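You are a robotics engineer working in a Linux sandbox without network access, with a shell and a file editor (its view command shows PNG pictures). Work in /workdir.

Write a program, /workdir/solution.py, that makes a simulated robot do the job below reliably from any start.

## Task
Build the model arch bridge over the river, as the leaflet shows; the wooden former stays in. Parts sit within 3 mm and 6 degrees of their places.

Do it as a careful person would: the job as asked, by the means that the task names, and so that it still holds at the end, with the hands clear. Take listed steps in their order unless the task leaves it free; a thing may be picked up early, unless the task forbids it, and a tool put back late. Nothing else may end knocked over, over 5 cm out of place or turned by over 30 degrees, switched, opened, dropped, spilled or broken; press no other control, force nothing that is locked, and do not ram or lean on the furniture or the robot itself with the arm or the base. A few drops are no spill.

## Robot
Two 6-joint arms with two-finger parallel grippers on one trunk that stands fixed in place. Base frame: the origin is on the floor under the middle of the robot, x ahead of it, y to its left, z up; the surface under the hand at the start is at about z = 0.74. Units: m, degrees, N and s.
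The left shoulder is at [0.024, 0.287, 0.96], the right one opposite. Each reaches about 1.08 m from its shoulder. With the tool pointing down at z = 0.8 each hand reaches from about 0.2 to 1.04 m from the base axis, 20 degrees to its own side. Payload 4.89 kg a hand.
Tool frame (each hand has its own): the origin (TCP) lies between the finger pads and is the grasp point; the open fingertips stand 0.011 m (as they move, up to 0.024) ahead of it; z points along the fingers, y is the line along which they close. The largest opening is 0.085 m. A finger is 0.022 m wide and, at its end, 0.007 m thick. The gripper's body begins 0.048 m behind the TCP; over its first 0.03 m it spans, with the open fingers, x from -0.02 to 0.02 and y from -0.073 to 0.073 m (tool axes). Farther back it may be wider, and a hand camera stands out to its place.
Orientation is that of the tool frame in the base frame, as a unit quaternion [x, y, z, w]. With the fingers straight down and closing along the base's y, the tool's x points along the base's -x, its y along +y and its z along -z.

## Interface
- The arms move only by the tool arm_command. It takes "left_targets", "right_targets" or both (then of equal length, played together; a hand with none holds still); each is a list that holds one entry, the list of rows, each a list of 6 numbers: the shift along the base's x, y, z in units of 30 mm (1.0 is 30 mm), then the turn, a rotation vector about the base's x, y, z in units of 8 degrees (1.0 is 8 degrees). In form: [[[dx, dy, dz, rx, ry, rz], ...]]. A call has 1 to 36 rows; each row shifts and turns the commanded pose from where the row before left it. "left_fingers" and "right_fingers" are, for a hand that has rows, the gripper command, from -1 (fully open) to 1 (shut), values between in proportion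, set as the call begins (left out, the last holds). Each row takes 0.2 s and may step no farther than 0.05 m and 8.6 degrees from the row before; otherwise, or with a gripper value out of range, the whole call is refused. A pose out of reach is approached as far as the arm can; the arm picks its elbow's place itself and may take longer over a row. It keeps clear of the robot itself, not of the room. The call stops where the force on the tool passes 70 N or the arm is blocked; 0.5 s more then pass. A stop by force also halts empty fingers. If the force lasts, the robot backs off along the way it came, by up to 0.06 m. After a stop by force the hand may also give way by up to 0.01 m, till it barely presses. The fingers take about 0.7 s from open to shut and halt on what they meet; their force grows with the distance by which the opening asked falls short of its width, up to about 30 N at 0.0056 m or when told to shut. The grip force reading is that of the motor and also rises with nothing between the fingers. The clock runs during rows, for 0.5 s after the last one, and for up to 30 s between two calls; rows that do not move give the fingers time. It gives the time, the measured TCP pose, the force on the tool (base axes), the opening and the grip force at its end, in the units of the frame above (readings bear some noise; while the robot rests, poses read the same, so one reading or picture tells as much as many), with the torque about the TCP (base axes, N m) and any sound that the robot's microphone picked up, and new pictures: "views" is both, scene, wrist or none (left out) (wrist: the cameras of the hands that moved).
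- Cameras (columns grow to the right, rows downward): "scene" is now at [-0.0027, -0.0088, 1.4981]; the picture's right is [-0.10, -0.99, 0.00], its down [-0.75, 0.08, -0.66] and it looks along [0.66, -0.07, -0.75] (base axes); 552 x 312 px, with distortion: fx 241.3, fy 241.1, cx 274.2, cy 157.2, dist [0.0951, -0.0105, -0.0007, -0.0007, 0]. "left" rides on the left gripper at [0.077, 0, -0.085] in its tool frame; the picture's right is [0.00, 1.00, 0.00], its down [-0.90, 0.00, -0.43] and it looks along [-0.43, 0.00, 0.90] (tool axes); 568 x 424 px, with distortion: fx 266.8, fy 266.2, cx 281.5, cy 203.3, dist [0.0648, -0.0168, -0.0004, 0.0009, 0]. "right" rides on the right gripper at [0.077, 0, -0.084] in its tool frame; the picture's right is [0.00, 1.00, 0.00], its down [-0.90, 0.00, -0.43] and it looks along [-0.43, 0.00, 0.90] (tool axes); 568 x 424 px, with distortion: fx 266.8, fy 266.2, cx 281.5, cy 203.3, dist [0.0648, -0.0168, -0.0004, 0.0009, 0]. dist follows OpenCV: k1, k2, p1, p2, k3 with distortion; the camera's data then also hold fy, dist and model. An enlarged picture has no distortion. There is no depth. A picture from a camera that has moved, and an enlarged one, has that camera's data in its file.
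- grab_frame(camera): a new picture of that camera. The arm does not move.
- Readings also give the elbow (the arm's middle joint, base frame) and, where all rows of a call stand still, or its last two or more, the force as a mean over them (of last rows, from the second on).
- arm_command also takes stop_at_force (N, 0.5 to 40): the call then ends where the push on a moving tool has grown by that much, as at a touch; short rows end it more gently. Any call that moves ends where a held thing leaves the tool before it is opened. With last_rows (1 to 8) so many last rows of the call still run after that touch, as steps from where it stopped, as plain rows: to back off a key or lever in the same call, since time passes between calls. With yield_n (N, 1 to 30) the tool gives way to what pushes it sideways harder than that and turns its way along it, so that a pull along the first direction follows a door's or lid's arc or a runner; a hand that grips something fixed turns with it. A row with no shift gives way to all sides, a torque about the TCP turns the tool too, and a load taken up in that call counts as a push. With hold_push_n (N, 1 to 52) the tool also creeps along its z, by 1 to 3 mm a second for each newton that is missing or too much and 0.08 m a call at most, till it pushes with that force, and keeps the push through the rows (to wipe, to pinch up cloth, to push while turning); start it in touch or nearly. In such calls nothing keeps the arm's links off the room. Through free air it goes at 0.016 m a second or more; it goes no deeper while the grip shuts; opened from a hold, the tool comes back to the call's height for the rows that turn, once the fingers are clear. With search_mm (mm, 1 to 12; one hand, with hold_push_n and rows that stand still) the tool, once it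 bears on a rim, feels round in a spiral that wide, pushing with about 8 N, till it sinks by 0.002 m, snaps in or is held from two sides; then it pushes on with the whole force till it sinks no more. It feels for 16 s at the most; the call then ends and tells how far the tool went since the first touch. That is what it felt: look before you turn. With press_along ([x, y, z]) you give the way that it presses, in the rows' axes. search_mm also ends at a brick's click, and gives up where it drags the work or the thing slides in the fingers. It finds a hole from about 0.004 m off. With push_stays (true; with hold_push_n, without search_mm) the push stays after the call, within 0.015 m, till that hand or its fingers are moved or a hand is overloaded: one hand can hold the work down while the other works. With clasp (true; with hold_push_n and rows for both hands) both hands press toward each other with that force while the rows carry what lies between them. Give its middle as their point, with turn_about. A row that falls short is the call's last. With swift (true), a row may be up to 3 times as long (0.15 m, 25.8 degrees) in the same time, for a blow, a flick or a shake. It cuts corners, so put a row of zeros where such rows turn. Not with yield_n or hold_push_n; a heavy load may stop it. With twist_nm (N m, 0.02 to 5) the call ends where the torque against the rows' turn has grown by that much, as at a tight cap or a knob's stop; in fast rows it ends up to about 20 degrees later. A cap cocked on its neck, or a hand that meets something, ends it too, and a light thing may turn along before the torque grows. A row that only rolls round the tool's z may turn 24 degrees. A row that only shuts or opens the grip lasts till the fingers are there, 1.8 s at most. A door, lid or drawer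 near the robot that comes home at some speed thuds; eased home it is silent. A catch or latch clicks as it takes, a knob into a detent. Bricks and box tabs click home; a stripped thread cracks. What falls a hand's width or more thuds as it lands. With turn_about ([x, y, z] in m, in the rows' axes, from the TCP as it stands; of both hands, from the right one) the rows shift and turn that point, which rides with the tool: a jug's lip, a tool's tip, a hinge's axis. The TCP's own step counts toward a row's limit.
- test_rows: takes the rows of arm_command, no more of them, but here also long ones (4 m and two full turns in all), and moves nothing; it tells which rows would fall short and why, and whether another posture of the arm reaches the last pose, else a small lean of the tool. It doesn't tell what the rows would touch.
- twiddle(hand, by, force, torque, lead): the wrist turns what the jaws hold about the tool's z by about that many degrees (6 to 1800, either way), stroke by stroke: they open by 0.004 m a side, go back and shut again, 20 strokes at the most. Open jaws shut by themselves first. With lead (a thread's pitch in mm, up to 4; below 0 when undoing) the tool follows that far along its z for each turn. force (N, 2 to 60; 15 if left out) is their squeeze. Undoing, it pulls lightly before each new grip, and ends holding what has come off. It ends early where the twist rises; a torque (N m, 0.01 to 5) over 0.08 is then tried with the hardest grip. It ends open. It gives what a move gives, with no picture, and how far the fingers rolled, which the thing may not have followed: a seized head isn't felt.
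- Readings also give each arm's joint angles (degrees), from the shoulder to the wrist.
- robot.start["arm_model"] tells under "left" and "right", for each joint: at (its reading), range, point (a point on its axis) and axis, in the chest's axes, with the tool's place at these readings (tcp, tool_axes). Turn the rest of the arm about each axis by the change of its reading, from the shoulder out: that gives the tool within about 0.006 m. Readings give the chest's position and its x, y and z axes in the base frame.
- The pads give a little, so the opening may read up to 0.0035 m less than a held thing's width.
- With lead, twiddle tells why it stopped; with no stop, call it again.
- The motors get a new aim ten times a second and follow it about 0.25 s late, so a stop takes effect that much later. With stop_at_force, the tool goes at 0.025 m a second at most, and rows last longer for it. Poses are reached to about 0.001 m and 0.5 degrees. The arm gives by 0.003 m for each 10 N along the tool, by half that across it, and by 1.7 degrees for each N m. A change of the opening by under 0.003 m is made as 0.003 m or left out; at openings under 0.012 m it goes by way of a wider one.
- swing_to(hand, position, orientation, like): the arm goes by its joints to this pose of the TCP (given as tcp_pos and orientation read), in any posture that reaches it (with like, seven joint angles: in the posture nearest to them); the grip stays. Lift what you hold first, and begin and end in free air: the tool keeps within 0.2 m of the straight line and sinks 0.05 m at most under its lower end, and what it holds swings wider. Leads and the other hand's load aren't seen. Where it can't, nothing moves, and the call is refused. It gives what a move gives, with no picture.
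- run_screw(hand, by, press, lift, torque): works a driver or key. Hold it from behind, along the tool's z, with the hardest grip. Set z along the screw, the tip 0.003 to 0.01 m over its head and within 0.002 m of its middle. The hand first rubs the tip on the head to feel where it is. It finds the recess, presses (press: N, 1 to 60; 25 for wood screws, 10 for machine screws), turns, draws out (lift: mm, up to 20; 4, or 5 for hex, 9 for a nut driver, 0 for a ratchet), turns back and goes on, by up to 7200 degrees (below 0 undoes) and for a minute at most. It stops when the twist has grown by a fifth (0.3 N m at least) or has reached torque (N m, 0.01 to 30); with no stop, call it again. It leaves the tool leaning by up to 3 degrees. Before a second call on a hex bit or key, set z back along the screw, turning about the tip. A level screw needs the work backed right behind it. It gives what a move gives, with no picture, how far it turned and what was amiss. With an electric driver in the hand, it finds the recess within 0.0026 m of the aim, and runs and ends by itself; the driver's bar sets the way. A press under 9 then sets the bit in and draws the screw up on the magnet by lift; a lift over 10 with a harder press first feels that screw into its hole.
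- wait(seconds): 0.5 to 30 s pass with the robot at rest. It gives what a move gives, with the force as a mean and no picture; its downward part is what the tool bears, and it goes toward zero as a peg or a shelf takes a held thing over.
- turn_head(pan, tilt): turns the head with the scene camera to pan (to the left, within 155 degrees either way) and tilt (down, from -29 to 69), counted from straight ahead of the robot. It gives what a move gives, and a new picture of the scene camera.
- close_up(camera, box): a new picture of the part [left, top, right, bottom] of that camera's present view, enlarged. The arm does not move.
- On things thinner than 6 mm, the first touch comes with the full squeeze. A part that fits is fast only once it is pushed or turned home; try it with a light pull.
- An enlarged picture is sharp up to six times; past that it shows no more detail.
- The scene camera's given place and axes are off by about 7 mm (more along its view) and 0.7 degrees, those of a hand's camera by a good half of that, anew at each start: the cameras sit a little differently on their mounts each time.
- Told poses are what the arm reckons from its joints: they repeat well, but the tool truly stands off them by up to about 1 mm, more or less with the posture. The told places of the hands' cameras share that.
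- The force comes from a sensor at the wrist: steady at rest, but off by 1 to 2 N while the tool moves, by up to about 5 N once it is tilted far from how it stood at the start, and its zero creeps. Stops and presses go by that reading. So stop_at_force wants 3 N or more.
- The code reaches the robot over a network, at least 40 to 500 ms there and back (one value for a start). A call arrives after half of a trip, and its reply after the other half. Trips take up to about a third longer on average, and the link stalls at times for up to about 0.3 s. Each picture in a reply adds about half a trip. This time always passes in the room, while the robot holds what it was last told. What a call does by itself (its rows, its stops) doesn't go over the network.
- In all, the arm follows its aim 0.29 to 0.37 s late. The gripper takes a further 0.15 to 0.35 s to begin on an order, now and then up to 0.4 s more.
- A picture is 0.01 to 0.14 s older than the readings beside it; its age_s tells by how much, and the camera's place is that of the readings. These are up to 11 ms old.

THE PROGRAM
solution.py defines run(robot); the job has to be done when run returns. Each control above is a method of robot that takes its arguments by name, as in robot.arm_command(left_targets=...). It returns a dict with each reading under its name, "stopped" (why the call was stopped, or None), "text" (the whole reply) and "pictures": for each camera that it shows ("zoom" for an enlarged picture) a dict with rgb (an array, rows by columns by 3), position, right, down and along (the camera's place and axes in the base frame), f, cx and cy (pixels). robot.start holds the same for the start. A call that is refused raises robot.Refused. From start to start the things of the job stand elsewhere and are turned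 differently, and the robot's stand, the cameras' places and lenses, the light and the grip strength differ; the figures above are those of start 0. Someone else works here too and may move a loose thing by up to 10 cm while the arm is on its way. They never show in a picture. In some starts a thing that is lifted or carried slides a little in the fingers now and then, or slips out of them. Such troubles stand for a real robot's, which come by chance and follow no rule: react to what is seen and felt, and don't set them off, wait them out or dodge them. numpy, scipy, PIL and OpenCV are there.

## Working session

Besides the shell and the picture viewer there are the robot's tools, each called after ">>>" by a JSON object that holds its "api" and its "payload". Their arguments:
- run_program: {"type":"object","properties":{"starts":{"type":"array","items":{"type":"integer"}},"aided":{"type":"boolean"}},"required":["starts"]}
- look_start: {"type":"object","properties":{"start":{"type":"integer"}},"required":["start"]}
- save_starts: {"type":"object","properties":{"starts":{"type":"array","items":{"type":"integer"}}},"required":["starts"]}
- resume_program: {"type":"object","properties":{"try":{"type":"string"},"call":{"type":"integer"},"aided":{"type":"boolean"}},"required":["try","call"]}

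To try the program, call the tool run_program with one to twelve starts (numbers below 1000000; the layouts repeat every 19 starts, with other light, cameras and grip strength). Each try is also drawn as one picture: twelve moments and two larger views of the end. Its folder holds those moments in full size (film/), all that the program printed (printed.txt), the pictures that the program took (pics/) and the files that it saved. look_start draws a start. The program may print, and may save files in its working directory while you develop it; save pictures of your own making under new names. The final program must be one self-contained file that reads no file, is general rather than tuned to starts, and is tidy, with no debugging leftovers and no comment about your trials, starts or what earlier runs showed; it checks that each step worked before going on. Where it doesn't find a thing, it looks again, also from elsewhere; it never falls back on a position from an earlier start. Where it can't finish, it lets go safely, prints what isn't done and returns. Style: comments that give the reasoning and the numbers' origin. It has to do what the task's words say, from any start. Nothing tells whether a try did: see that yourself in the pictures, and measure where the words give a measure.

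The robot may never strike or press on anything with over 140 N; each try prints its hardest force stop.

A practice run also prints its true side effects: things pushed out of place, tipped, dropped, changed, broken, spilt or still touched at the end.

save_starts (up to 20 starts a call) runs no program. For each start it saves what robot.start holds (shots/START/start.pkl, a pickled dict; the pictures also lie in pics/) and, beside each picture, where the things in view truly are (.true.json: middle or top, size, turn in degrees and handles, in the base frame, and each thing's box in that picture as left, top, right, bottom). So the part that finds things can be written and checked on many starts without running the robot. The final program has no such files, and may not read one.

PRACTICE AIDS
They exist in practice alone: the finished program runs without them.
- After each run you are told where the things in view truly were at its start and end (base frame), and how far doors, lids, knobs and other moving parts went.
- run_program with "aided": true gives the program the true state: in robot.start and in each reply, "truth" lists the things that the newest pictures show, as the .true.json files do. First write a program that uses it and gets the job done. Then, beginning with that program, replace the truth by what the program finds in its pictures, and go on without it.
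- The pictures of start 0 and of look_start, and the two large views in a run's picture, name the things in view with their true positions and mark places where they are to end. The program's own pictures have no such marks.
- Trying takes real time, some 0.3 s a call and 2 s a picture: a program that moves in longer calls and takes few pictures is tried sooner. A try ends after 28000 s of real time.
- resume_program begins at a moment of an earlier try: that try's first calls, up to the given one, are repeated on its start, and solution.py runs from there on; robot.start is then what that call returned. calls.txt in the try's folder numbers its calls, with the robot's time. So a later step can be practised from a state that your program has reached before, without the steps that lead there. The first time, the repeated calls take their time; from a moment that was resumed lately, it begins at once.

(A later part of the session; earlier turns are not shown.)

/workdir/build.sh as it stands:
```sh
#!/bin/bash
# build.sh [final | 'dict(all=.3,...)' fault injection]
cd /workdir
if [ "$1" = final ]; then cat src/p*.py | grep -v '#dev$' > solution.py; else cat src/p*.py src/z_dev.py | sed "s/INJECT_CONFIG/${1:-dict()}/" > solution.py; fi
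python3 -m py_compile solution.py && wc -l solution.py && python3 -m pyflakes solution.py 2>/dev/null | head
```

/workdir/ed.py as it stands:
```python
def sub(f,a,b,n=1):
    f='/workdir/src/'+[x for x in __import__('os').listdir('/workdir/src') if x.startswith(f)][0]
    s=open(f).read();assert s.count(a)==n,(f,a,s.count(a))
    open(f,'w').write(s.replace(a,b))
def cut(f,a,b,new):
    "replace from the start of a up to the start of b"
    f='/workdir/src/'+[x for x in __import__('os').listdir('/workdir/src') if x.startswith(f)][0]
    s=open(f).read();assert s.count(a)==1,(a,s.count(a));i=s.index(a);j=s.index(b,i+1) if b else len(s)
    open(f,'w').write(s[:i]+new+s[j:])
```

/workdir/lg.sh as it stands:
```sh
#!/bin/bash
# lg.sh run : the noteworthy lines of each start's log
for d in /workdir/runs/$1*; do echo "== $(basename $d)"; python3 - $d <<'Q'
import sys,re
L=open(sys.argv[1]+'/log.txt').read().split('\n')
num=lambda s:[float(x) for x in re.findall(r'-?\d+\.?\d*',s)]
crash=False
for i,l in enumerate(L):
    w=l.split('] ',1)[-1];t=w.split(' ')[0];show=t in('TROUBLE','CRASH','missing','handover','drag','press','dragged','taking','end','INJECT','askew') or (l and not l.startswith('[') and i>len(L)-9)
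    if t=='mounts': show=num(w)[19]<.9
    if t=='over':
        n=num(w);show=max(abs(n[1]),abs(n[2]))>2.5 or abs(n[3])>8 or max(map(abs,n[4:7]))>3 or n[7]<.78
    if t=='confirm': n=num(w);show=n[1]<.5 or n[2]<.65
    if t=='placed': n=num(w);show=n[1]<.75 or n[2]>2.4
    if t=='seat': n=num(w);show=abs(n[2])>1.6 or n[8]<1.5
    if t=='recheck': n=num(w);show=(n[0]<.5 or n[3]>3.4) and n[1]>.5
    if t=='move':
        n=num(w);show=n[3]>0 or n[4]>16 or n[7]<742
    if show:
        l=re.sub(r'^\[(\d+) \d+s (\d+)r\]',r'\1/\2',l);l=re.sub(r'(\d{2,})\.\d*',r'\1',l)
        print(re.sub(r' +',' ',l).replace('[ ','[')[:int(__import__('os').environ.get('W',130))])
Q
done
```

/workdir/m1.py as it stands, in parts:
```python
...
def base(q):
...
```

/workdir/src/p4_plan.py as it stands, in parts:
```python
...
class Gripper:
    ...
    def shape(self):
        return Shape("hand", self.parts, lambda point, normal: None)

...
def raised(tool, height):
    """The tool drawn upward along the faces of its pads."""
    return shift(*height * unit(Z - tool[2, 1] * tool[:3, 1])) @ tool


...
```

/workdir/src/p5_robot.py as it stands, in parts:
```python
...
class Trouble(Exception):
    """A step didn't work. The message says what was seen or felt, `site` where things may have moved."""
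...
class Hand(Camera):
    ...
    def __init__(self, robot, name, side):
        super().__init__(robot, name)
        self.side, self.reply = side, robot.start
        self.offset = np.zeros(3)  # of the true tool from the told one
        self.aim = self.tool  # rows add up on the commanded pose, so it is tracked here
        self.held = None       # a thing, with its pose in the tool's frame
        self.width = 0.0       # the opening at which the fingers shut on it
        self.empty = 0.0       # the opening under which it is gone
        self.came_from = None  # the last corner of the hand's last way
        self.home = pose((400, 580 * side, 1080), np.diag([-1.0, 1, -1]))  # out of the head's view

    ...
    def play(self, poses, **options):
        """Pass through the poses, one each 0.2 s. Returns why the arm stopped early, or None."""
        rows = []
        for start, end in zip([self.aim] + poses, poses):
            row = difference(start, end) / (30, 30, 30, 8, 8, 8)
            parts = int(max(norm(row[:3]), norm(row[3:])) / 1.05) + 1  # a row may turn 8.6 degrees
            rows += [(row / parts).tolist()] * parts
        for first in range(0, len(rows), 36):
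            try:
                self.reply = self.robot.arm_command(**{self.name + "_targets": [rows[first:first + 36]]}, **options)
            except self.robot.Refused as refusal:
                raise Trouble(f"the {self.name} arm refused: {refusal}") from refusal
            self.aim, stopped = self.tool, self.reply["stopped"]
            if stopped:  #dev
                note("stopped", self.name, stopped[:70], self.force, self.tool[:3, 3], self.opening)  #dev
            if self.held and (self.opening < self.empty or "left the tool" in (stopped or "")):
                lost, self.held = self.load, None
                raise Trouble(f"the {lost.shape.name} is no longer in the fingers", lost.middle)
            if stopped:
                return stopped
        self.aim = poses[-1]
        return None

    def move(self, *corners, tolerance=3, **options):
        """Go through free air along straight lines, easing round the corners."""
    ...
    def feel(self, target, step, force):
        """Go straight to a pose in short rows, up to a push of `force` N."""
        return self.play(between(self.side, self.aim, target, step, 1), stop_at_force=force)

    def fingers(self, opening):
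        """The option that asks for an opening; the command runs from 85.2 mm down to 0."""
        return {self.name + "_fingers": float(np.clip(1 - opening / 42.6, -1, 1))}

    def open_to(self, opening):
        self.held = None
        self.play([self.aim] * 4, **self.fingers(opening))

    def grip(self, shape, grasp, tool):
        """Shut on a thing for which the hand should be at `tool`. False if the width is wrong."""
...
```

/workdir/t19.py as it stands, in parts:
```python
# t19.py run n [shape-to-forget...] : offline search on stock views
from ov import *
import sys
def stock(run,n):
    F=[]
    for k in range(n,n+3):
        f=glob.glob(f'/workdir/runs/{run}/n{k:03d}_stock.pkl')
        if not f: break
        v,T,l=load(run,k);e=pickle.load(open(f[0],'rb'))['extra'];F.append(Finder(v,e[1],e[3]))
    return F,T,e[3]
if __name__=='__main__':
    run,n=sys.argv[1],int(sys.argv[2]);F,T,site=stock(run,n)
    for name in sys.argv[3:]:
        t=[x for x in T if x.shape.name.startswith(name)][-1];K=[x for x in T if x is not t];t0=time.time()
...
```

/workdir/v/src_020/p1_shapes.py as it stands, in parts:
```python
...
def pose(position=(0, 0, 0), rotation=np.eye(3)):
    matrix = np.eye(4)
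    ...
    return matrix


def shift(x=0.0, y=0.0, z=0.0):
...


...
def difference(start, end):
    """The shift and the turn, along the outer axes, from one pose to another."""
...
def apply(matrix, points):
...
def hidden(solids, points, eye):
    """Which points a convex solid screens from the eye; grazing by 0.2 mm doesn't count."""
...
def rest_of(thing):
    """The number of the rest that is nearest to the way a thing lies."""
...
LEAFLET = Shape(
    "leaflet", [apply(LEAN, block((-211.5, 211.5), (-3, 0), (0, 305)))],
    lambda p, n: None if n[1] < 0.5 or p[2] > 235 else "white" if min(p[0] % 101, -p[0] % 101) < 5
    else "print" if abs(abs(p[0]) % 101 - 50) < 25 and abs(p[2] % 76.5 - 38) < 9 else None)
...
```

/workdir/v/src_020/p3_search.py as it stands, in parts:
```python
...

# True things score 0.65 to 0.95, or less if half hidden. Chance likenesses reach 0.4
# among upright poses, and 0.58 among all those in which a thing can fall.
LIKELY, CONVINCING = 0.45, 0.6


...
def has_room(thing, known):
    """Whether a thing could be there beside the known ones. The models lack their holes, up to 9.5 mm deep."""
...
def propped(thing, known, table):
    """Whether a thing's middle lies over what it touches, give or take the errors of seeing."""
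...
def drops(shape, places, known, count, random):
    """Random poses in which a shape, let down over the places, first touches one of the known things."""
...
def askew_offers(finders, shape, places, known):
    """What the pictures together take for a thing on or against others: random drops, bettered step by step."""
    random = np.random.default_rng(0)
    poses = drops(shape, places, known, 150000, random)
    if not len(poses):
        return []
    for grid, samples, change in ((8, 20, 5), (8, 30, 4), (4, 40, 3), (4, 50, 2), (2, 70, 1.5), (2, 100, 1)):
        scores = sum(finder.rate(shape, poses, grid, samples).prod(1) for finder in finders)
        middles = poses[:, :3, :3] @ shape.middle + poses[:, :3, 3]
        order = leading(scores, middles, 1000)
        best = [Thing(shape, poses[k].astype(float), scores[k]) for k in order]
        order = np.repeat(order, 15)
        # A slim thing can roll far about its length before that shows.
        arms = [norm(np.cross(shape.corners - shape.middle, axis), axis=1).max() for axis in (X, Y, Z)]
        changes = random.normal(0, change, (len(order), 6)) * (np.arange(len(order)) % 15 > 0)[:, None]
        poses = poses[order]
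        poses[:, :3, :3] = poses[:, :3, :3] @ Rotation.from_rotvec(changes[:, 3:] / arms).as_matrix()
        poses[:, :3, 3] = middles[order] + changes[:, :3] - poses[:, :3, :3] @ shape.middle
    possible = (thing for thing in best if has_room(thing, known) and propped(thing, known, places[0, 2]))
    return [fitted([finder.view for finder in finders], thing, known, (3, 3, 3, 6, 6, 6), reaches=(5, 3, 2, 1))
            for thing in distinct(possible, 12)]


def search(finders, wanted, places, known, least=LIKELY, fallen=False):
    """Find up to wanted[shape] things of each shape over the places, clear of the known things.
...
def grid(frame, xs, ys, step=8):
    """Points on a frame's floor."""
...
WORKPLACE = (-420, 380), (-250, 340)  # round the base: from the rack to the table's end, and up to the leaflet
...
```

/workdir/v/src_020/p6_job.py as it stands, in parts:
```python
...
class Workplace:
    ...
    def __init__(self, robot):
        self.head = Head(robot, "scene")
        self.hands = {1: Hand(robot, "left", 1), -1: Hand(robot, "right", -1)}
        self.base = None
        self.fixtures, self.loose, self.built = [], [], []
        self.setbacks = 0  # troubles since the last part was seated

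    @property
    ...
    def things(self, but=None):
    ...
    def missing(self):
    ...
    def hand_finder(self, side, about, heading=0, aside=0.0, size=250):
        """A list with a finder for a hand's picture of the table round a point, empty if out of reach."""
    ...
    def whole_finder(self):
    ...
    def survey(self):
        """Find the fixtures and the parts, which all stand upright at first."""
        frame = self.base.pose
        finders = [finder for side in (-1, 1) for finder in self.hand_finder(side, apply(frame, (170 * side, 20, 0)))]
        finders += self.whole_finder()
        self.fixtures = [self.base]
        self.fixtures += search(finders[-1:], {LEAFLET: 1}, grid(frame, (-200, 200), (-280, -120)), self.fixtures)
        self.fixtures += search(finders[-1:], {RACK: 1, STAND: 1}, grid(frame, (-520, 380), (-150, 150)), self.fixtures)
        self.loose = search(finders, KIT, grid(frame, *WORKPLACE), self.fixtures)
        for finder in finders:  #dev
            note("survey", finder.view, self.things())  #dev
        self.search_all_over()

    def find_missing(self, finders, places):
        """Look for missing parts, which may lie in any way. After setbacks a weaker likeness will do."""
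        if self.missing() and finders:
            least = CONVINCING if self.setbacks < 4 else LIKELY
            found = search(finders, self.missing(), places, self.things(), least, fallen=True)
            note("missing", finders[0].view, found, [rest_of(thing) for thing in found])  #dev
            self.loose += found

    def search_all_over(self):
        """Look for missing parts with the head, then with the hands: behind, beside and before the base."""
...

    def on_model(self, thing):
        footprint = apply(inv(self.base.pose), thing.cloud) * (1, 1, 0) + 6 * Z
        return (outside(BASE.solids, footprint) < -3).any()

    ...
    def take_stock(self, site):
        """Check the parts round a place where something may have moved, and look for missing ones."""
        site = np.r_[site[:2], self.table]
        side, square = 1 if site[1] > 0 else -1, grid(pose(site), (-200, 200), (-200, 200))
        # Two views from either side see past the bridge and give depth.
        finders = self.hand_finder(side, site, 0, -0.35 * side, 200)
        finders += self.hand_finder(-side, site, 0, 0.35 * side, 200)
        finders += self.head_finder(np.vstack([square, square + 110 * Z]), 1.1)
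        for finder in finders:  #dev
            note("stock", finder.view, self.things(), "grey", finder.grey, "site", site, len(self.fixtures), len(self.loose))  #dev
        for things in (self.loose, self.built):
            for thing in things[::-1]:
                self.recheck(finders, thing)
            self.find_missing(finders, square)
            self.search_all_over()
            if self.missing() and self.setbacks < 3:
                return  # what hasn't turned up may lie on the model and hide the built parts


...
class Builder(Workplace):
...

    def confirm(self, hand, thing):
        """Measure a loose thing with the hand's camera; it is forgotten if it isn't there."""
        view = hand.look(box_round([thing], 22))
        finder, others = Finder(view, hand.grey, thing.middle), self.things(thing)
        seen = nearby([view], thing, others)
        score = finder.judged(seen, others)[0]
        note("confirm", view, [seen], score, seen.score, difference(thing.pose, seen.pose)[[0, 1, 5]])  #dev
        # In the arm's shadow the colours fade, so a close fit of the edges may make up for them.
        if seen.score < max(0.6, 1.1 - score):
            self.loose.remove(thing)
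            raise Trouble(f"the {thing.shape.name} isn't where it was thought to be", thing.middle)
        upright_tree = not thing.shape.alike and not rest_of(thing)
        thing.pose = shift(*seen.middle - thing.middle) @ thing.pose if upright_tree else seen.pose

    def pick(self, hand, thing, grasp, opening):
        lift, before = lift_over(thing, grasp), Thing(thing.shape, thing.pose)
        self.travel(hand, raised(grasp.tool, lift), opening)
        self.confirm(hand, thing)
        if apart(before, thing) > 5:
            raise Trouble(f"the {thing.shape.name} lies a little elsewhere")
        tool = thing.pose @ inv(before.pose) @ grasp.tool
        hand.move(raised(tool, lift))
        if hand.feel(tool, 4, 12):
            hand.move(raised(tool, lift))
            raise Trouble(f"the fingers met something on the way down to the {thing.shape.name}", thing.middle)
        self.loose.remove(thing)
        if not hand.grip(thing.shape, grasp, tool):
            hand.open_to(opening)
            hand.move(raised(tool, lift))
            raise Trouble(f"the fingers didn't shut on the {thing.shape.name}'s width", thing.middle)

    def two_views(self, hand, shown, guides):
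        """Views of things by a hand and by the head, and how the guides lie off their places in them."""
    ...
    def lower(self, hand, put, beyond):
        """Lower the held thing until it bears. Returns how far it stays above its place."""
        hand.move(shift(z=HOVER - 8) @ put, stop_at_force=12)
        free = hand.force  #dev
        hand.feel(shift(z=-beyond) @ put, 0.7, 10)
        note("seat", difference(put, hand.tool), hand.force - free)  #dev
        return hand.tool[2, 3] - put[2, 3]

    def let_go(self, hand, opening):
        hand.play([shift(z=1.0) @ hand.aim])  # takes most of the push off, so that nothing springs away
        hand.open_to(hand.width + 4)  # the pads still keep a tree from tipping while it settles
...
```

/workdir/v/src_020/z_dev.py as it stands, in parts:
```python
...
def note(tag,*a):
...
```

```bash
cd /workdir && cat src/p1_shapes.py
```

```text
"""Build the model arch bridge in the leaflet's order.

The head camera finds the base, the parts and the things round them. The hand
cameras are calibrated on the base and then measure each part on the table, in
the fingers and in its place. All of this matches solid models to the edges
and colours in enlarged pictures. Grasps and ways are checked against the same
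models, and a part is let go only when the arm has felt it at seat height.

Lengths are in mm, angles in degrees, and poses are 4 x 4 matrices.
"""
import functools
import heapq
import itertools
from dataclasses import dataclass, field

import cv2
import numpy as np
from numpy.linalg import inv, norm
from scipy.ndimage import gaussian_filter1d
from scipy.spatial import ConvexHull, KDTree
from scipy.spatial.transform import Rotation

TABLE = 740.0  # the table's height as the task gives it; refined on the base
X, Y, Z = np.eye(3)


# ------------------------------------------------------------------- poses

def pose(position=(0, 0, 0), rotation=np.eye(3)):
    matrix = np.eye(4)
    matrix[:3, :3], matrix[:3, 3] = rotation, position
    return matrix


def shift(x=0.0, y=0.0, z=0.0):
    return pose((x, y, z))


def turn(vector):
    """The turn by a rotation vector in degrees."""
    return pose(rotation=cv2.Rodrigues(np.radians(np.asarray(vector, float)))[0])


def nudge(change):
    """The pose for three shifts and three turns."""
    return pose(change[:3]) @ turn(change[3:6])


def difference(start, end):
    """The shift and the turn, along the outer axes, from one pose to another."""
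    rotation = Rotation.from_matrix(end[:3, :3] @ start[:3, :3].T)
    return np.r_[end[:3, 3] - start[:3, 3], rotation.as_rotvec(degrees=True)]


def apply(matrix, points):
    return np.asarray(points) @ matrix[:3, :3].T + matrix[:3, 3]


def unit(vector):
    return vector / (norm(vector, axis=-1, keepdims=True) + 1e-12)


def angle_between(one, other):
    return np.degrees(np.arccos(np.clip(one @ other, -1, 1)))


def upending(down):
    """The turn that brings the direction `down` to the bottom."""
    return turn(angle_between(down, -Z) * unit(np.cross(down, -Z) + 1e-7 * X))


# ------------------------------------------------------------------ solids

def block(xs, ys, zs):
    return np.array(list(itertools.product(xs, ys, zs)), float)


def prism(profile, width):
    """A profile of (x, z) points, drawn out along y."""
    return np.array([(x, y, z) for x, z in profile for y in (-width / 2, width / 2)])


def mirrored(profile):
    return profile + [(-x, z) for x, z in profile]


def circle(x, y, z, radius, corners=24):
    angles = np.arange(corners) * 2 * np.pi / corners
    return np.c_[x + radius * np.cos(angles), y + radius * np.sin(angles), np.full(corners, z)]


def lathe(profile):
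    """A profile of (radius, z) points, turned about z."""
    return np.vstack([circle(0, 0, z, radius) for radius, z in profile])


def rectangle(xs, ys, z):
    return block(xs, ys, [z])[[0, 1, 3, 2]]


def chamfered(corners, size):
    """A solid with its bottom edges broken."""
    low = corners[:, 2] == 0
    foot = corners[low] - size * np.sign(corners[low])
    return np.vstack([corners[~low], corners[low] + size * Z, foot])


def peg(x, z, length):
    """A square peg of 10 mm that tapers to 6 mm over its last 2 mm."""
    return np.vstack([block((x - 5, x + 5), (-5, 5), (z, z + length - 2)),
                      block((x - 3, x + 3), (-3, 3), [z + length])])


def faces_of(corners):
    """The faces of a convex solid as rows (normal, offset), negative inside."""
    planes = ConvexHull(corners).equations
    return planes[np.unique(planes.round(3), axis=0, return_index=True)[1]]


def outside(solids, points):
    """How far points lie outside the nearest convex solid (too little near corners)."""
    return np.min([(points @ faces[:, :3].T + faces[:, 3]).max(-1) for faces in solids], axis=0)


def hidden(solids, points, eye):
    """Which points a convex solid screens from the eye; grazing by 0.2 mm doesn't count."""
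    screened = np.zeros(len(points), bool)
    for faces in solids:
        height = points @ faces[:, :3].T + faces[:, 3] + 0.2
        rise = (eye - points) @ faces[:, :3].T + 1e-9
        crossing = -height / rise
        screened |= (np.where(rise < 0, crossing, 0).max(1).clip(0)
                     < np.where(rise > 0, crossing, 1).min(1).clip(None, 1))
    return screened


def spaced(start, end, step):
    """Points along a line, half a step clear of its ends."""
    count = max(1, round(norm(end - start) / step))
    return start + (np.arange(count)[:, None] + 0.5) / count * (end - start)


class Shape:
    """A union of convex solids, sampled along its edges and over its faces.

    paint(point, normal) names a spot's material, or None where it has no one
    colour. marks are closed lines on its faces, such as a pocket's rim.
    grips are (closing axis, width, points to grip at), the usual one first.
    alike is the number of turns about z that look the same, 0 for any turn.
    """

    def __init__(self, name, solids, paint, marks=(), grips=(), alike=1):
        self.name, self.grips, self.alike = name, grips, alike
        self.solids = [faces_of(corners) for corners in solids]
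        self.corners = np.vstack(solids)
        self.middle = (self.corners.min(0) + self.corners.max(0)) / 2
        self.radius = norm(self.corners - self.middle, axis=1).max()
        self._sample_edges(solids, marks, step=max(1.2, self.radius / 100))
        self._sample_faces(solids, paint, step=max(3.0, self.radius / 25))
        self.cloud = np.vstack([self.corners, self.edges[::2], self.spots])
        self.core = (self.spots - 3 * self.normals)[outside(self.solids, self.spots - 3 * self.normals) < -2.5]

    def _sample_edges(self, solids, marks, step):
        lines = []
        for corners, faces in zip(solids, self.solids):
            touching = np.abs(corners @ faces[:, :3].T + faces[:, 3]) < 0.02
            for i, j in itertools.combinations(range(len(faces)), 2):
                ends = corners[touching[:, i] & touching[:, j]]
                if len(ends) > 1:
                    order = np.argsort(ends @ np.cross(faces[i, :3], faces[j, :3]))
                    lines.append((ends[order[0]], ends[order[-1]], faces[i, :3], faces[j, :3]))
        for line in marks:
            normal = unit(np.cross(line[1] - line[0], line[2] - line[1]))
            normal = normal * np.sign(normal @ (line[0] - self.middle))
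            lines += [(first, last, normal, normal) for first, last in zip(line, np.roll(line, 1, axis=0))]
        rows = []
        for first, last, left, right in lines:
            # Long edges are sampled more thinly, or they would outvote a thing's ends.
            points = spaced(first, last, step * max(1, norm(last - first) / 30) ** 0.7)
            # Where two solids join flush, one side of their edge has no open face.
            beside = points[:, None] + 0.07 * np.array([left, right]) - 0.02 * np.array([right, left])
            rows += [(point, unit(last - first), left, right)
                     for point in points[outside(self.solids, beside).min(1) > 0.01]]
        self.edges, self.ways, self.left, self.right = np.array(rows).transpose(1, 0, 2)
        # A bend of under 35 degrees shows only where it is part of the outline.
        bend = (self.left * self.right).sum(1)
        self.marked = bend > 0.9999
        self.gentle = (bend > np.cos(np.radians(35))) & ~self.marked

    def _sample_faces(self, solids, paint, step):
        rows = []
        for corners, faces in zip(solids, self.solids):
            for face in faces:
                rim = corners[np.abs(corners @ face[:3] + face[3]) < 0.02]
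                u = unit(np.cross(face[:3], Z if abs(face[2]) < 0.99 else Y))
                v = np.cross(face[:3], u)
                across, up = (spaced(a * (rim @ a).min(), a * (rim @ a).max(), step) for a in (u, v))
                points = (across[:, None] + up).reshape(-1, 3) - face[3] * face[:3]
                points = points[(outside([faces], points) < 0.02)
                                & (outside(self.solids, points + 0.1 * face[:3]) > 0.05)]
                rows += [[point, face[:3]] for point in points]
        self.spots, self.normals = np.array(rows).transpose(1, 0, 2)
        self.materials = [paint(*row) for row in rows]

    def showing(self, sight):
        """Which edge samples face an eye that lies along `sight` from them. Marks blur at under 15 degrees."""
        left, right = ((normals * unit(sight)).sum(-1) > 0.26 * self.marked for normals in (self.left, self.right))
        return np.where(self.gentle, left != right, left | right)


@dataclass(eq=False)
class Thing:
    shape: Shape
    pose: np.ndarray
    score: float = 0.0

    @property
    def middle(self):
        return apply(self.pose, self.shape.middle)

    @property
    def corners(self):
        return apply(self.pose, self.shape.corners)

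    @property
    def cloud(self):
        return apply(self.pose, self.shape.cloud)


def apart(one, other):
    """How far the worst corner of a thing lies from any corner of another of its shape."""
    if one.shape.alike == 0:
        ends = one.shape.middle * [[0], [2]]
        return norm(apply(one.pose, ends) - apply(other.pose, ends), axis=1).max()
    return norm(one.corners[:, None] - other.corners, axis=2).min(1).max()


def overlap(one, other, depth=3):
    """Whether two things would reach deeper into each other than the errors of seeing explain."""
    if norm(one.middle - other.middle) > one.shape.radius + other.shape.radius:
        return False
    return any(outside(a.shape.solids, apply(inv(a.pose) @ b.pose, b.shape.core)).min(initial=1) < 3 - depth
               for a, b in ((one, other), (other, one)))


def screened(points, eye, things):
    """Which of the points the things hide from an eye."""
    covered, ray = np.zeros(len(points), bool), unit(points.mean(0) - eye)
    spread = norm(np.cross(points - eye, ray), axis=1).max()
    for thing in things:
        if norm(np.cross(thing.middle - eye, ray)) < spread + thing.shape.radius:
            back = inv(thing.pose)
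            covered[~covered] = hidden(thing.shape.solids, apply(back, points[~covered]), apply(back, eye))
    return covered


@functools.lru_cache(None)
def rests(shape):
    """The poses in which a shape can lie on a level top, the upright one first."""
    poses = [np.eye(4)]
    for *down, offset in faces_of(shape.corners):
        if down[2] < -0.999 or not (shape.alike or 0 < np.arctan2(down[1], down[0]) < 0.2):
            continue
        rest = upending(np.array(down))
        weight = apply(rest, shape.core.mean(0))
        rest = shift(-weight[0], -weight[1], -offset) @ rest
        corners = apply(rest, shape.corners)
        margin = -ConvexHull(corners[corners[:, 2] < 0.05, :2]).equations[:, 2].max()
        # What tips over at under 5 degrees doesn't stay so after a fall.
        if margin > np.tan(np.radians(5)) * (weight[2] - offset):
            poses.append(rest)
    return poses


def rest_of(thing):
    """The number of the rest that is nearest to the way a thing lies."""
    up = thing.pose[2, :3]
    if not thing.shape.alike:
        up = np.array([-norm(up[:2]), 0, up[2]])
    return int(np.argmax([rest[2, :3] @ up for rest in rests(thing.shape)]))


def settled(thing, floor):
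    """The thing as it comes to lie, in its nearest rest, on a level top at that height."""
    place = thing.pose
    if thing.shape.alike or not rest_of(thing):
        down = -place[:3, :3] @ rests(thing.shape)[rest_of(thing)][2, :3]
        place = pose(thing.middle) @ upending(down) @ shift(*-thing.middle) @ place
    return Thing(thing.shape, shift(z=floor - apply(place, thing.shape.corners)[:, 2].min()) @ place)


# ----------------------------------------------------------------- the kit
# All sizes were measured on the kit with the hand cameras, to about 0.3 mm.
# A part's x runs along the bridge (outward for abutment and spandrel), its y
# across it, and z up from its bottom. The base's y points away from the trees.

def masonry(point, normal):
    """Brick on the sides and the outer end, plain stone elsewhere."""
    wall = abs(normal[1]) > 0.9 and abs(point[1]) > 20 or normal[0] > 0.9 and point[0] > 29
    return "brick" if wall and point[2] > 4 else "stone"


def voussoir(name, depth, paint):
    """One of the five wedges of the arch, lying on its inner face."""
    return Shape(name, [prism(mirrored([(11.8, 0), (15.6, 17.8)]), depth)], paint, alike=2,
                 grips=[(Y, depth, [(0, 0, 14)]),
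                        (Z, 17.8, [(0, y, 8.9) for y in (0, -12, 12)]),
                        (X, 31.2, [(0, y, 15) for y in (0, -12, 12)])])


BASE = Shape(
    "base", [block((-122, 122), (-72, 48), (0, 13.5))],
    lambda p, n: "river" if abs(p[0]) < 42.2 and abs(p[1]) > 18 and n[2] > 0.9 else "grass",
    marks=[rectangle((-44.7, 44.7), (-16.7, 16.7), 13.5),
           rectangle((-42.2, 42.2), (-72, 48), 13.5)]
    + [rectangle((49.2 * side, 110.6 * side), (-22.7, 22.7), 13.5) for side in (-1, 1)]
    + [circle(92 * side, -54, 13.5, 4.75, 12) for side in (-1, 1)])
ABUTMENT = Shape(
    "abutment",
    [chamfered(prism([(-30.2, 0), (30.2, 0), (30.2, 44), (-14.4, 44), (-30.2, 35)], 43.8), 1.3),
     peg(12, 44, 7)], masonry,
    grips=[(Y, 43.6, [(0, 0, 29), (12, 0, 29), (-12, 0, 29), (0, 0, 20)]),
           (X, 60.4, [(0, y, 27) for y in (0, -10, 10)]),
           (Z, 44, [(-5, y, 22) for y in (0, -10, 10)])])
FORMER = Shape(
    "former",
    [chamfered(prism(mirrored([(44, 0), (44, 8.5)]), 32), 1.3),
     prism(mirrored([(44, 8.5), (49.4, 32.3), (33.6, 49.9), (11.9, 59.6)]), 32)],
    lambda p, n: "wood" if abs(n[1]) < 0.9 or p[2] > 51 or p[2] < 7 else None, alike=2,
    grips=[(Y, 32, [(0, 0, 47), (-20, 0, 45), (20, 0, 45), (0, 0, 30)]),
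           (Z, 59.6, [(0, y, 29.8) for y in (0, -6, 6)])])
SEGMENT = voussoir("arch segment", 43.2, lambda p, n: "tile" if n[2] > 0.9 or abs(n[1]) > 0.9 else "stone")
KEYSTONE = voussoir("keystone", 46.1, lambda p, n: "cream")
WEDGES = SEGMENT, KEYSTONE
SPANDREL = Shape(
    "spandrel",
    [prism([(-1.8, 0), (42, 0), (42, 36.5), (-23.2, 36.5), (-23.2, 23.9)], 43.4),
     prism([(-23.2, 23.9), (-23.2, 36.5), (-42, 36.5), (-42, 32.3)], 43.4),
     peg(24, 36.5, 9)], masonry,
    grips=[(Y, 43.4, [(10, 0, 24), (26, 0, 24), (-6, 0, 27), (14, 0, 16)]),
           (Z, 36.5, [(6, y, 18.25) for y in (0, -10, 10)])])
DECK = Shape(
    "deck", [block((-112, 112), (-27.5, 27.5), (0, 11.7))], lambda p, n: "road", alike=2,
    marks=[rectangle((-100.7, 100.7), (15.4 * side, 24.6 * side), 11.7) for side in (-1, 1)]
    + [rectangle((86 * side, 98 * side), (-6, 6), z) for side in (-1, 1) for z in (0, 11.7)],
    grips=[(Y, 55, [(x, 0, 11.7) for x in (0, -30, 30, -60, 60, -90, 90)]),
           (Z, 11.7, [(x, y, 5.85) for x in (0, -60, 60) for y in (-22, 22)])])
PARAPET = Shape(
    "parapet", [chamfered(block((-100, 100), (-4.25, 4.25), (0, 21.7)), 1)],
    lambda p, n: "brick" if abs(n[1]) > 0.9 and 5 < p[2] < 19.2 else "stone", alike=2,
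    marks=[rectangle((-100, 100), (5, 19.2), y)[:, (0, 2, 1)] for y in (-4.25, 4.25)],
    grips=[(Y, 8.5, [(x, 0, 19) for x in (0, -30, 30, -60, 60, -85, 85)]),
           (Z, 22, [(x, 0, 11) for x in (0, -60, 60)])])
TREE = Shape(
    "tree", [lathe([(3.1, 0), (4.2, 1), (4.2, 33)]),
             lathe([(4.2, 33), (13.9, 37.7), (14.9, 62), (10.1, 83.6), (2, 102)])],
    lambda p, n: "bark" if p[2] < 33 else "leaf", alike=0,
    grips=[(Y, 29.8, [(0, 0, 59)])])

# Things that have to stay untouched, measured with the head camera to about 2 mm:
# the trees' stand, the next kit's rack of walls, and the leaflet, which leans back.
STAND = Shape("tree stand", [block((-48, 48), (-16, 16), (0, 13.5))], lambda p, n: "wood",
              marks=[circle(x, 0, 13.5, 4.75, 12) for x in (-30, 30)], alike=2)
RACK = Shape(
    "rack", [block((-86.5, 86.5), (-82, 82), (0, 12))]
    + [prism(mirrored([(35.5, 12), (35.5, 66), (8, 96)]), 6) + (42.5, y, 0) for y in (-70, 0, 70)]
    + [block((-77, -17), (y - 3, y + 3), (12, 64)) for y in (-70, -23, 23, 70)],
    lambda p, n: "wood" if p[2] <= 12 else "brick" if p[1] < 10 and p[0] > 0 and n[1] > 0.9 else None)
LEAN = turn(X * 30)
LEAFLET = Shape(
    "leaflet", [apply(LEAN, block((-211.5, 211.5), (-3, 0), (0, 305)))],
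    lambda p, n: None if n[1] < 0.5 or p[2] > 235 else "white" if min(p[0] % 101, -p[0] % 101) < 5
    else "print" if abs(abs(p[0]) % 101 - 50) < 25 and abs(p[2] % 76.5 - 38) < 9 else None)


def arch(angle):
    """A wedge's seat: its inner face lies 56.5 mm from the arch's centre."""
    return shift(z=13.6) @ turn(Y * angle) @ shift(z=56.5)


def either_end(x, z):
    return [shift(x, 0, z), shift(-x, 0, z) @ turn(Z * 180)]


# The leaflet's steps: a part's shape and its seats in the base's frame.
STEPS = [(ABUTMENT, either_end(80, 8)),
         (FORMER, [shift(z=10)]),
         (SEGMENT, [arch(48), arch(-48)]),
         (SEGMENT, [arch(24), arch(-24)]),
         (KEYSTONE, [arch(0)]),
         (SPANDREL, either_end(68, 52)),
         (DECK, [shift(z=88.4)]),
         (PARAPET, [shift(0, -20, 95.3), shift(0, 20, 95.3)]),
         (TREE, [shift(92, -54, 4), shift(-92, -54, 4)])]
```

```bash
cd /workdir && cat src/p2_vision.py; cat t21.py
```

```text
# ---------------------------------------------------------------- pictures

class View:
    """An undistorted picture with its camera's pose (right, down, along)."""

    def __init__(self, rgb, camera, f, centre, screens=()):
        self.rgb, self.camera, self.f = rgb.astype(np.float32), camera, f
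        self.centre = np.asarray(centre, float)
        self.screens = list(screens)  # (solids, pose) of the gripper in front of the lens

    @property
    def eye(self):
        return self.camera[:3, 3]

    def pixels(self, local):
        """The pixels of points that are given in the camera's axes."""
        return local[..., :2] * (self.f / local[..., 2:].clip(1)) + self.centre

    def project(self, points):
        return self.pixels(apply(inv(self.camera), points))

    def contains(self, pixels, border=3):
        return ((pixels > border) & (pixels < np.subtract(self.rgb.shape[1::-1], border + 1))).all(-1)

    def scale(self, point):
        """Pixels per mm at a point."""
        return self.f / max(apply(inv(self.camera), point)[2], 1)

    def sees(self, points, things):
        """Which points lie in the picture with none of the things in front of them."""
        seen = self.contains(self.project(points)) & ~screened(points, self.eye, things)
        for solids, place in self.screens:
            back = inv(place)
            seen[seen] = ~hidden(solids, apply(back, points[seen]), apply(back, self.eye))
        return seen


def sample(image, pixels):
    pixels = np.asarray(pixels, np.float32)
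    return cv2.remap(image, pixels[..., 0], pixels[..., 1], cv2.INTER_LINEAR,
                     borderMode=cv2.BORDER_REPLICATE)


def stitched(views):
    """One view from enlargements that were taken from the same place."""
    if len(views) == 1:
        return views[0]
    f = min(view.f for view in views)
    corners = np.vstack([(np.array([(0, 0), view.rgb.shape[1::-1]]) - view.centre) * f / view.f
                         for view in views])
    centre, size = -corners.min(0), tuple(np.ptp(corners, axis=0).astype(int))
    rgb = np.zeros(size[::-1] + (3,), np.float32)
    for view in views:
        warp = np.c_[np.eye(2) * f / view.f, centre - view.centre * f / view.f]
        cv2.warpAffine(view.rgb, warp, size, rgb, cv2.INTER_LINEAR, cv2.BORDER_TRANSPARENT)
    return View(rgb, views[0].camera, f, centre, views[0].screens)


# ------------------------------------------------------ fitting to the edges

@dataclass
class Edges:
    """Edge samples of a thing and the pixels at which a picture shows them."""
    points: np.ndarray   # in the thing's frame
    pixels: np.ndarray
    across: np.ndarray   # the edge's normal in the picture
    found: np.ndarray
    trust: np.ndarray
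    scale: float         # pixels per mm


def find_edges(view, thing, others, reach):
    """Look for a step of colour up to `reach` mm across each visible edge sample."""
    shape, scale = thing.shape, view.scale(thing.middle)
    chosen = np.flatnonzero(shape.showing(apply(inv(thing.pose), view.eye) - shape.edges))
    chosen = chosen[view.sees(apply(thing.pose, shape.edges[chosen]), [thing, *others])]
    if not len(chosen):
        return None
    points = shape.edges[chosen]
    pixels = view.project(apply(thing.pose, points))
    along = unit(view.project(apply(thing.pose, points + shape.ways[chosen])) - pixels)
    across = along[:, ::-1] * (-1, 1)
    reach = max(reach * scale, 1.5)
    # More blur at a longer reach wipes out mortar lines and keeps true steps.
    blur = max(0.9, reach / 4)
    steps = np.arange(-np.ceil(reach + 3 * blur), np.ceil(reach + 3 * blur) + 0.1, 0.5)
    line = pixels[:, None] + across[:, None] * steps[:, None]
    profile = np.mean([sample(view.rgb, line + along[:, None] * side * max(1, scale / 2))
                       for side in range(-2, 3)], axis=0)
    profile /= profile.mean((1, 2), keepdims=True) + 25  # as much weight in shadow as in light
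    slope = norm(gaussian_filter1d(profile, 2 * blur, axis=1, order=1), axis=2) * 5 * blur
    peaks = (slope >= np.roll(slope, 1, 1)) & (slope >= np.roll(slope, -1, 1)) & (abs(steps) <= reach)
    best = (slope * peaks * np.exp(-(steps / reach) ** 2)).argmax(1).clip(1, len(steps) - 2)
    before, peak, after = (slope[np.arange(len(best)), best + k] for k in (-1, 0, 1))
    offset = steps[best] + 0.25 * ((after - before) / (2 * peak - before - after + 1e-9)).clip(-2, 2)
    # Grain alone gives steps of about 4 %. Shadows blur the edges on the table.
    found = peaks.any(1) & (peak > 0.05)
    trust = found * (peak / 0.15).clip(0, 1)
    trust *= np.where(apply(thing.pose, points)[:, 2] < TABLE + 2.5, 0.3, 1)
    return Edges(points, pixels + across * offset[:, None], across, found, trust, scale)


def fit(arrange, spread, others=(), reaches=(4, 2.5, 1.5, 1, 0.7)):
    """Fit parameters, expected at zero within `spread`, to the edges in pictures.

    arrange(parameters) gives (view, camera pose, thing) for each thing in each
    picture. Returns the parameters and the share of the edges that agree.
    """
    spread = np.asarray(spread, float)
    values, support = np.zeros(len(spread)), 0.0

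    def misses(trial):
        return np.concatenate([
            ((view.pixels(apply(inv(camera) @ thing.pose, edges.points)) - edges.pixels)
             * edges.across).sum(1) for (view, camera, thing), edges in zip(arrange(trial), found) if edges])

    for reach in reaches:
        arranged, found = arrange(values), []
        for view, camera, thing in arranged:
            view.camera = camera
            company = [other for shown, _, other in arranged if shown is view and other is not thing]
            found.append(find_edges(view, thing, [*others, *company], reach))
        if not any(found):
            return values, 0.0
        trust, good, scale = (np.concatenate(column) for column in zip(*[
            (edges.trust, edges.found, np.full(len(edges.found), edges.scale)) for edges in found if edges]))
        # Errors of model and lens are shared between neighbouring samples, so a
        # sample counts as good to no better than 0.7 mm or a pixel.
        noise, tolerance = np.maximum(0.7 * scale, 1), np.maximum(reach / 3 * scale, 0.5)
        start, origin = misses(values), values
        slopes = np.array([(misses(values + step) - start) * 100
                           for step in np.diag(spread / 100)]).T
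        for _ in range(5):
            miss = start + slopes @ ((values - origin) / spread)
            weighted = slopes.T * trust / noise ** 2 / (1 + (miss / tolerance) ** 2)
            values = values - spread * np.linalg.solve(
                weighted @ slopes + np.eye(len(spread)), weighted @ miss + values / spread)
        support = np.mean(good & (np.abs(misses(values)) < np.maximum(0.6 * scale, 1)))
    for view, camera, _ in arrange(values):
        view.camera = camera
    return values, support


def fitted(views, thing, others, spread, frame=None, **options):
    """The thing moved onto its edges, by about `spread` along and about the frame's axes.

    The default frame has the robot's axes and lies in the thing's middle.
    """
    frame = pose(thing.middle) if frame is None else frame
    local = inv(frame) @ thing.pose
    values, support = fit(
        lambda change: [(view, view.camera, Thing(thing.shape, frame @ nudge(change) @ local)) for view in views],
        spread, [other for other in others if other is not thing], **options)
    return Thing(thing.shape, frame @ nudge(values) @ local, support)


def best_fit(views, thing, others, spread, frame, leaps):
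    """The best of the fits that begin at leaps from a thing's pose, since one fit reaches only 4 mm.

    A leap is three shifts and three turns in the frame, all in mm at the thing's far end.
    """
    local, best = inv(frame) @ thing.pose, Thing(thing.shape, thing.pose, -1)
    arms = [norm(np.cross(apply(local, thing.shape.corners), axis), axis=1).max() for axis in (X, Y, Z)]
    for leap in sorted(leaps, key=norm):
        guess = frame @ nudge(np.r_[leap[:3], np.degrees(np.divide(leap[3:], arms))]) @ local
        seen = fitted(views, Thing(thing.shape, guess), others, spread, frame)
        seen.score -= 0.004 * apart(seen, thing)
        best = max(best, seen, key=lambda each: each.score)
        if best.score > 0.87:  # bricks and grain lend a wrong fit up to 0.82
            break
    return best


def refound(views, thing, others):
    """A thing that should be in its seat, where the pictures show it."""
    leaps = [size * axis for axis in np.eye(6) for size in (5, -5, 10, -10)]
    leaps = [np.zeros(6)] + [leap for leap in leaps if leap[2] >= 0]  # it can't sink into its seat
    if not thing.shape.alike:  # a tree can lean any way in its hole
        leaps += [np.r_[0, 0, 0, x, y, 0] for x in (-7, 7) for y in (-7, 7)]
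    return best_fit(views, thing, others, (1.5, 1.5, 1, 3, 3, 3), thing.pose, leaps)


ON_TABLE = (5, 5, 0.01, 0.01, 0.01, 8)  # a spread that lets a thing slide and turn only


def nearby(views, thing, others):
    """A loose thing where the pictures show it, within about 8 mm."""
    leaps = [np.zeros(6)] + [size * np.eye(6)[axis] for axis in (0, 1, 5) for size in (5, -5)]
    return best_fit(views, thing, others, ON_TABLE, pose(thing.middle), leaps)
# t21.py run:n ... : take_stock offline on stock views, then plan
from t19 import *
from t13 import *
def case(run,n):
    F,T,site=stock(run,n)
    e=pickle.load(open(glob.glob(f'/workdir/runs/{run}/n{n:03d}_stock.pkl')[0],'rb'))['extra'];nf,nl=e[4:6]
    b=Builder(Fake());b.base=T[0];b.fixtures=T[:nf];b.loose=T[nf:nf+nl];b.lay_out()
    for t in T[nf+nl:]:
        b.built.append(Thing(t.shape,min((s for sh,se in b.steps if sh is t.shape for s in se),key=lambda s:norm(s-t.pose))))
    it=iter([[f] for f in F] if len(F)==3 else [[]]*(3-len(F))+[[f] for f in F]);b.hand_finder=b.head_finder=lambda *a:list(next(it));b.search_all_over=lambda:None
    return b,site
if __name__=='__main__':
  for a in sys.argv[1:]:
    run,n=a.split(':');b,site=case(run,int(n));L0=[(t.shape,t.middle) for t in b.loose];B0=list(b.built);t0=time.time();b.take_stock(site)
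    print(a,f'{time.time()-t0:.0f}s','new:',*[f'{t.shape.name[:9]} {t.score:.2f} {t.middle.round()} r{rest_of(t)};' for t in b.loose if not any(s is t.shape and norm(m-t.middle)<5 for s,m in L0)],
      'unbuilt:',*[t.shape.name[:6] for t in B0 if t not in b.built],'missing:',*[s.name[:6] for s in b.missing()],end=' ',flush=True)
    if os.environ.get('P'):
        t0=time.time();b.carry=lambda m:print('carry',m.thing.shape.name,m.side,round(m.cost),m.goal[:3,3].round(),end='');b.drag=lambda t,s,tool,sl,p:print('drag',s,tool[:3,3].round(),tool[:3,2].round(2),sl.round(),end='');b.hand_over=lambda t,s,*a:print('handover',s,end='')
        try: b.next_part()
        except Trouble as e: print(e,end='')
        print(f' {time.time()-t0:.0f}s',end='')
    print(flush=True)
```

```bash
cd /workdir && grep -h "\] press" runs/0*/log.txt | cut -c1-120; grep -h "\] missing" runs/0{19,2}*/log.txt | grep -o "[a-z ]* 0\.[0-9][0-9] \[" | awk '{print $(NF-1)}' | sort | uniq -c | tr '\n' ' '; python3 --version
```

```text
[255 702s 665r] press [-0.9 -0.1  3.3] [-0.16  0.07 -0.27  0.01  0.26  0.2 ]
[402 1325s 1752r] press [-0.4  0.1  3.3] [ 1.24 -0.71 -0.11 -0.19 -0.38  0.21]
[469 1430s 1551r] press [-1.2  0.   5.5] [ 0.28  0.71  0.98 -0.34 -0.11  0.34]
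[434 1154s 947r] press [-0.9  1.1  3.8] [ 0.04 -0.23 -0.15  0.34  0.11  0.  ]
[450 1204s 1203r] press [-0.8  0.7  5.7] [ 0.49 -0.31  0.18 -0.11 -0.11  0.11]
[817 2326s 2303r] press [-0.2  0.1  0.1] [-0.1   0.02 -2.82  0.04 -0.11  0.2 ]
      1 0.46       3 0.47       3 0.48       2 0.49       1 0.54       3 0.58       1 0.60       2 0.61       2 0.64       3 0.65       3 0.67       3 0.68       1 0.69       3 0.71       1 0.72       4 0.73       5 0.74       3 0.75       2 0.76       2 0.77       3 0.78       3 0.79       3 0.80       3 0.81       1 0.82       4 0.83       4 0.84       2 0.85       7 0.86       3 0.87       2 0.88       6 0.89       1 0.92       1 0.93 Python 3.13.15
```

```bash
cd /workdir && cp -r src v/src_022
python3 - <<'E'
from ed import *
sub('p5','''            if self.held and (self.opening < self.empty or "left the tool" in (stopped or "")):
''','''            if self.held and self.opening < self.empty:
''')
sub('p5','''        self.held = None
        self.play([self.aim] * 4, **self.fingers(opening))
''','''        self.held = None
        if self.play([self.aim] * 4, **self.fingers(opening)):
            self.play([self.aim] * 4)  # a touch that comes and goes ends a call before the fingers are there
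''')
sub('p3','''# True things score 0.65 to 0.95, or less if half hidden. Chance likenesses reach 0.4
# among upright poses, and 0.58 among all those in which a thing can fall.
LIKELY, CONVINCING = 0.45, 0.6
''','''# True things score 0.65 to 0.95, or less if half hidden. Chance likenesses reach 0.4 among upright
# poses, 0.58 among all those in which a thing can fall, and 0.65 before the leaflet's drawings.
LIKELY, CONVINCING, CERTAIN = 0.45, 0.6, 0.7
''')
sub('p3','''    random = np.random.default_rng(0)
    poses = drops(shape, places, known, 150000, random)
''','''    random = np.random.default_rng(0)
    props = [thing for thing in known if thing.shape is not LEAFLET]  # that is too steep to bear anything
    poses = drops(shape, places, props, 150000, random)
''')
sub('p3','propped(thing, known, places[0, 2]))','propped(thing, props, places[0, 2]))')
cut('p6','    def find_missing(self','    def on_model(','''    def outlooks(self):
        """Finders with their places: the head's, then the hands' from behind, beside and before the base."""
        whole = self.whole_finder()
        yield whole, grid(self.base.pose, *WORKPLACE)
        for (x, y, heading), side in itertools.product(((100, -120, -90), (260, 0, 90), (130, 220, 0)), (1, -1)):
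            about = apply(self.base.pose, (x * side, y, 0))
            yield self.hand_finder(side, about, heading * side) + whole, grid(pose(about), (-220, 220), (-220, 220))

    def find_missing(self, *at_hand):
        """Look for missing parts, which may lie in any way: in the outlooks at hand, then all over."""
        least, doubtful = CONVINCING if self.setbacks < 4 else LIKELY, []
        for finders, places in itertools.chain(at_hand, self.outlooks()) if self.missing() else ():
            found = search(finders, self.missing(), places, self.things(), least, fallen=True)
            note("missing", finders[0].view, found, [rest_of(thing) for thing in found])  #dev
            for thing in found:
                (self.loose if thing.score > CERTAIN else doubtful).append(thing)
            if not self.missing():
                return
        # A weak likeness counts only if no better one has turned up, and less where one has misled before.
        for thing in doubtful:
            thing.score -= 0.05 * sum(other.shape is thing.shape and norm(other.middle - thing.middle) < 35
                                      for other in self.mistaken)
        for thing in sorted(doubtful, key=lambda thing: -thing.score):
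            if thing.score > least and thing.shape in self.missing() and has_room(thing, self.things()):
                self.loose.append(thing)
                note("doubtful", thing.shape.name, thing.score, thing.middle)  #dev

''')
sub('p6','''            note("survey", finder.view, self.things())  #dev
        self.search_all_over()
''','''            note("survey", finder.view, self.things())  #dev
        self.find_missing()
''')
sub('p6','''            self.find_missing(finders, square)
            self.search_all_over()
''','''            self.find_missing((finders, square))
''')
sub('p6','''            self.search_all_over()
        if not any(thing.shape''','''            self.find_missing()
        if not any(thing.shape''')
sub('p6','''        self.fixtures, self.loose, self.built = [], [], []
''','''        self.fixtures, self.loose, self.built = [], [], []
        self.mistaken = []  # things that turned out not to be where they were seen
''')
sub('p6','''    def confirm(self, hand, thing):
''','''    def not_there(self, thing, message):
        """Forget a loose thing. Returns the trouble to raise."""
        self.loose.remove(thing)
        self.mistaken.append(thing)
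        return Trouble(message, thing.middle)

    def confirm(self, hand, thing):
''')
sub('p6','''            self.loose.remove(thing)
            raise Trouble(f"the {thing.shape.name} isn't where it was thought to be", thing.middle)
''','''            raise self.not_there(thing, f"the {thing.shape.name} isn't where it was thought to be")
''')
sub('p6','''        self.loose.remove(thing)
        if not hand.grip(thing.shape, grasp, tool):
            hand.open_to(opening)
            hand.move(raised(tool, lift))
            raise Trouble(f"the fingers didn't shut on the {thing.shape.name}'s width", thing.middle)
''','''        if not hand.grip(thing.shape, grasp, tool):
            hand.open_to(opening)
            hand.move(raised(tool, lift))
            raise self.not_there(thing, f"the fingers didn't shut on the {thing.shape.name}'s width")
        self.loose.remove(thing)
''')
sub('p6','''        free = hand.force  #dev
        hand.feel(shift(z=-2) @ tool, 0.7, 8)
        note("press", hand.force - free, difference(tool, hand.tool))  #dev
''','''        free = hand.force
        hand.feel(shift(z=-2) @ tool, 0.7, 8)  # the arm gives 0.3 mm for each N
        note("press", hand.force - free, difference(tool, hand.tool))  #dev
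        if (hand.force - free)[2] < 1.5:
            hand.move(shift(z=30) @ tool)
            raise self.not_there(thing, f"the fingertips felt no {thing.shape.name}")
''')
E
grep -n "search_all_over" src/* t21.py; sed -i 's/b.search_all_over=lambda:None/b.outlooks=lambda:iter(())/' t21.py; sed -i "s/'INJECT','askew'/'INJECT','askew','doubtful','stopped'/" lg.sh; ./build.sh; nproc; head -c 600 v/cases.txt; ls runs/022_start41/*stock* | tr '\n' ' ' | sed 's/runs.022_start41.//g'
```

```text
t21.py:10:    it=iter([[f] for f in F] if len(F)==3 else [[]]*(3-len(F))+[[f] for f in F]);b.hand_finder=b.head_finder=lambda *a:list(next(it));b.search_all_over=lambda:None
2238 solution.py
2
015_start12:46
015_start12:89
015_start12:102
015_start14:31
015_start14:96
015_start14:114
015_start18:94
015_start2:92
016_start23:16
016_start23:32
016_start23:57
016_start23:82
016_start23:106
016_start25:26
016_start25:39
016_start25:64
016_start25:74
016_start25:98
016_start25:127
016_start26:26
016_start26:36
016_start26:40
016_start26:49
016_start26:54
016_start26:78
016_start26:117
016_start27:16
016_start27:21
016_start27:31
016_start27:39
016_start27:53
016_start27:82
016_start27:131
017_start28:19
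017_start28:28
017_start28:38
017_start28:43
017_start28:63
017_start29:26
017_start2n066_stock.pkl n067_stock.pkl n068_stock.pkl n076_stock.pkl n077_stock.pkl n078_stock.pkl n083_stock.pkl n084_stock.pkl n085_stock.pkl n087_stock.pkl n088_stock.pkl n089_stock.pkl n091_stock.pkl n092_stock.pkl n093_stock.pkl n099_stock.pkl n100_stock.pkl n101_stock.pkl n108_stock.pkl n109_stock.pkl n110_stock.pkl n112_stock.pkl n113_stock.pkl n114_stock.pkl n117_stock.pkl n118_stock.pkl n119_stock.pkl n121_stock.pkl n122_stock.pkl n123_stock.pkl n127_stock.pkl n128_stock.pkl n129_stock.pkl n131_stock.pkl n132_stock.pkl n133_stock.pkl n136_stock.pkl n137_stock.pkl n138_stock.pkl n140_stock.pkl n141_stock.pkl n142_stock.pkl n145_stock.pkl n146_stock.pkl n147_stock.pkl 
```

```bash
cd /workdir && (OMP_NUM_THREADS=1 python3 t21.py 022_start41:87 022_start41:108 022_start41:112 022_start41:66 > v/r1.txt 2>&1 &  OMP_NUM_THREADS=1 python3 t21.py 022_start41:117 022_start41:121 022_start41:136 022_start44:76 022_start43:80 > v/r2.txt 2>&1; wait); cat v/r1.txt v/r2.txt | cut -c1-250
```

```text
022_start41:87 35s new: spandrel 0.79 [530.  -8. 759.] r2; arch segm 0.76 [615.  69. 748.] r0; unbuilt: missing: keysto 
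022_start41:108 9s new: keystone 0.67 [715. 106. 796.] r3; unbuilt: missing: 
022_start41:112 9s new: unbuilt: missing: keysto 
022_start41:66 30s new: deck 0.88 [798.  -1. 793.] r0; arch segm 0.95 [692.  47. 812.] r0; unbuilt: arch s keysto missing: keysto 
022_start41:117 9s new: unbuilt: missing: keysto 
022_start41:121 9s new: unbuilt: missing: keysto 
022_start41:136 9s new: keystone 0.71 [694. -67. 804.] r3; unbuilt: missing: 
022_start44:76 36s new: deck 0.89 [678.  93. 746.] r0; keystone 0.86 [890. 156. 754.] r1; unbuilt: keysto missing: 
022_start43:80 22s new: spandrel 0.75 [ 836. -121.  763.] r3; arch segm 0.80 [806. -11. 811.] r0; unbuilt: arch s missing: 
```

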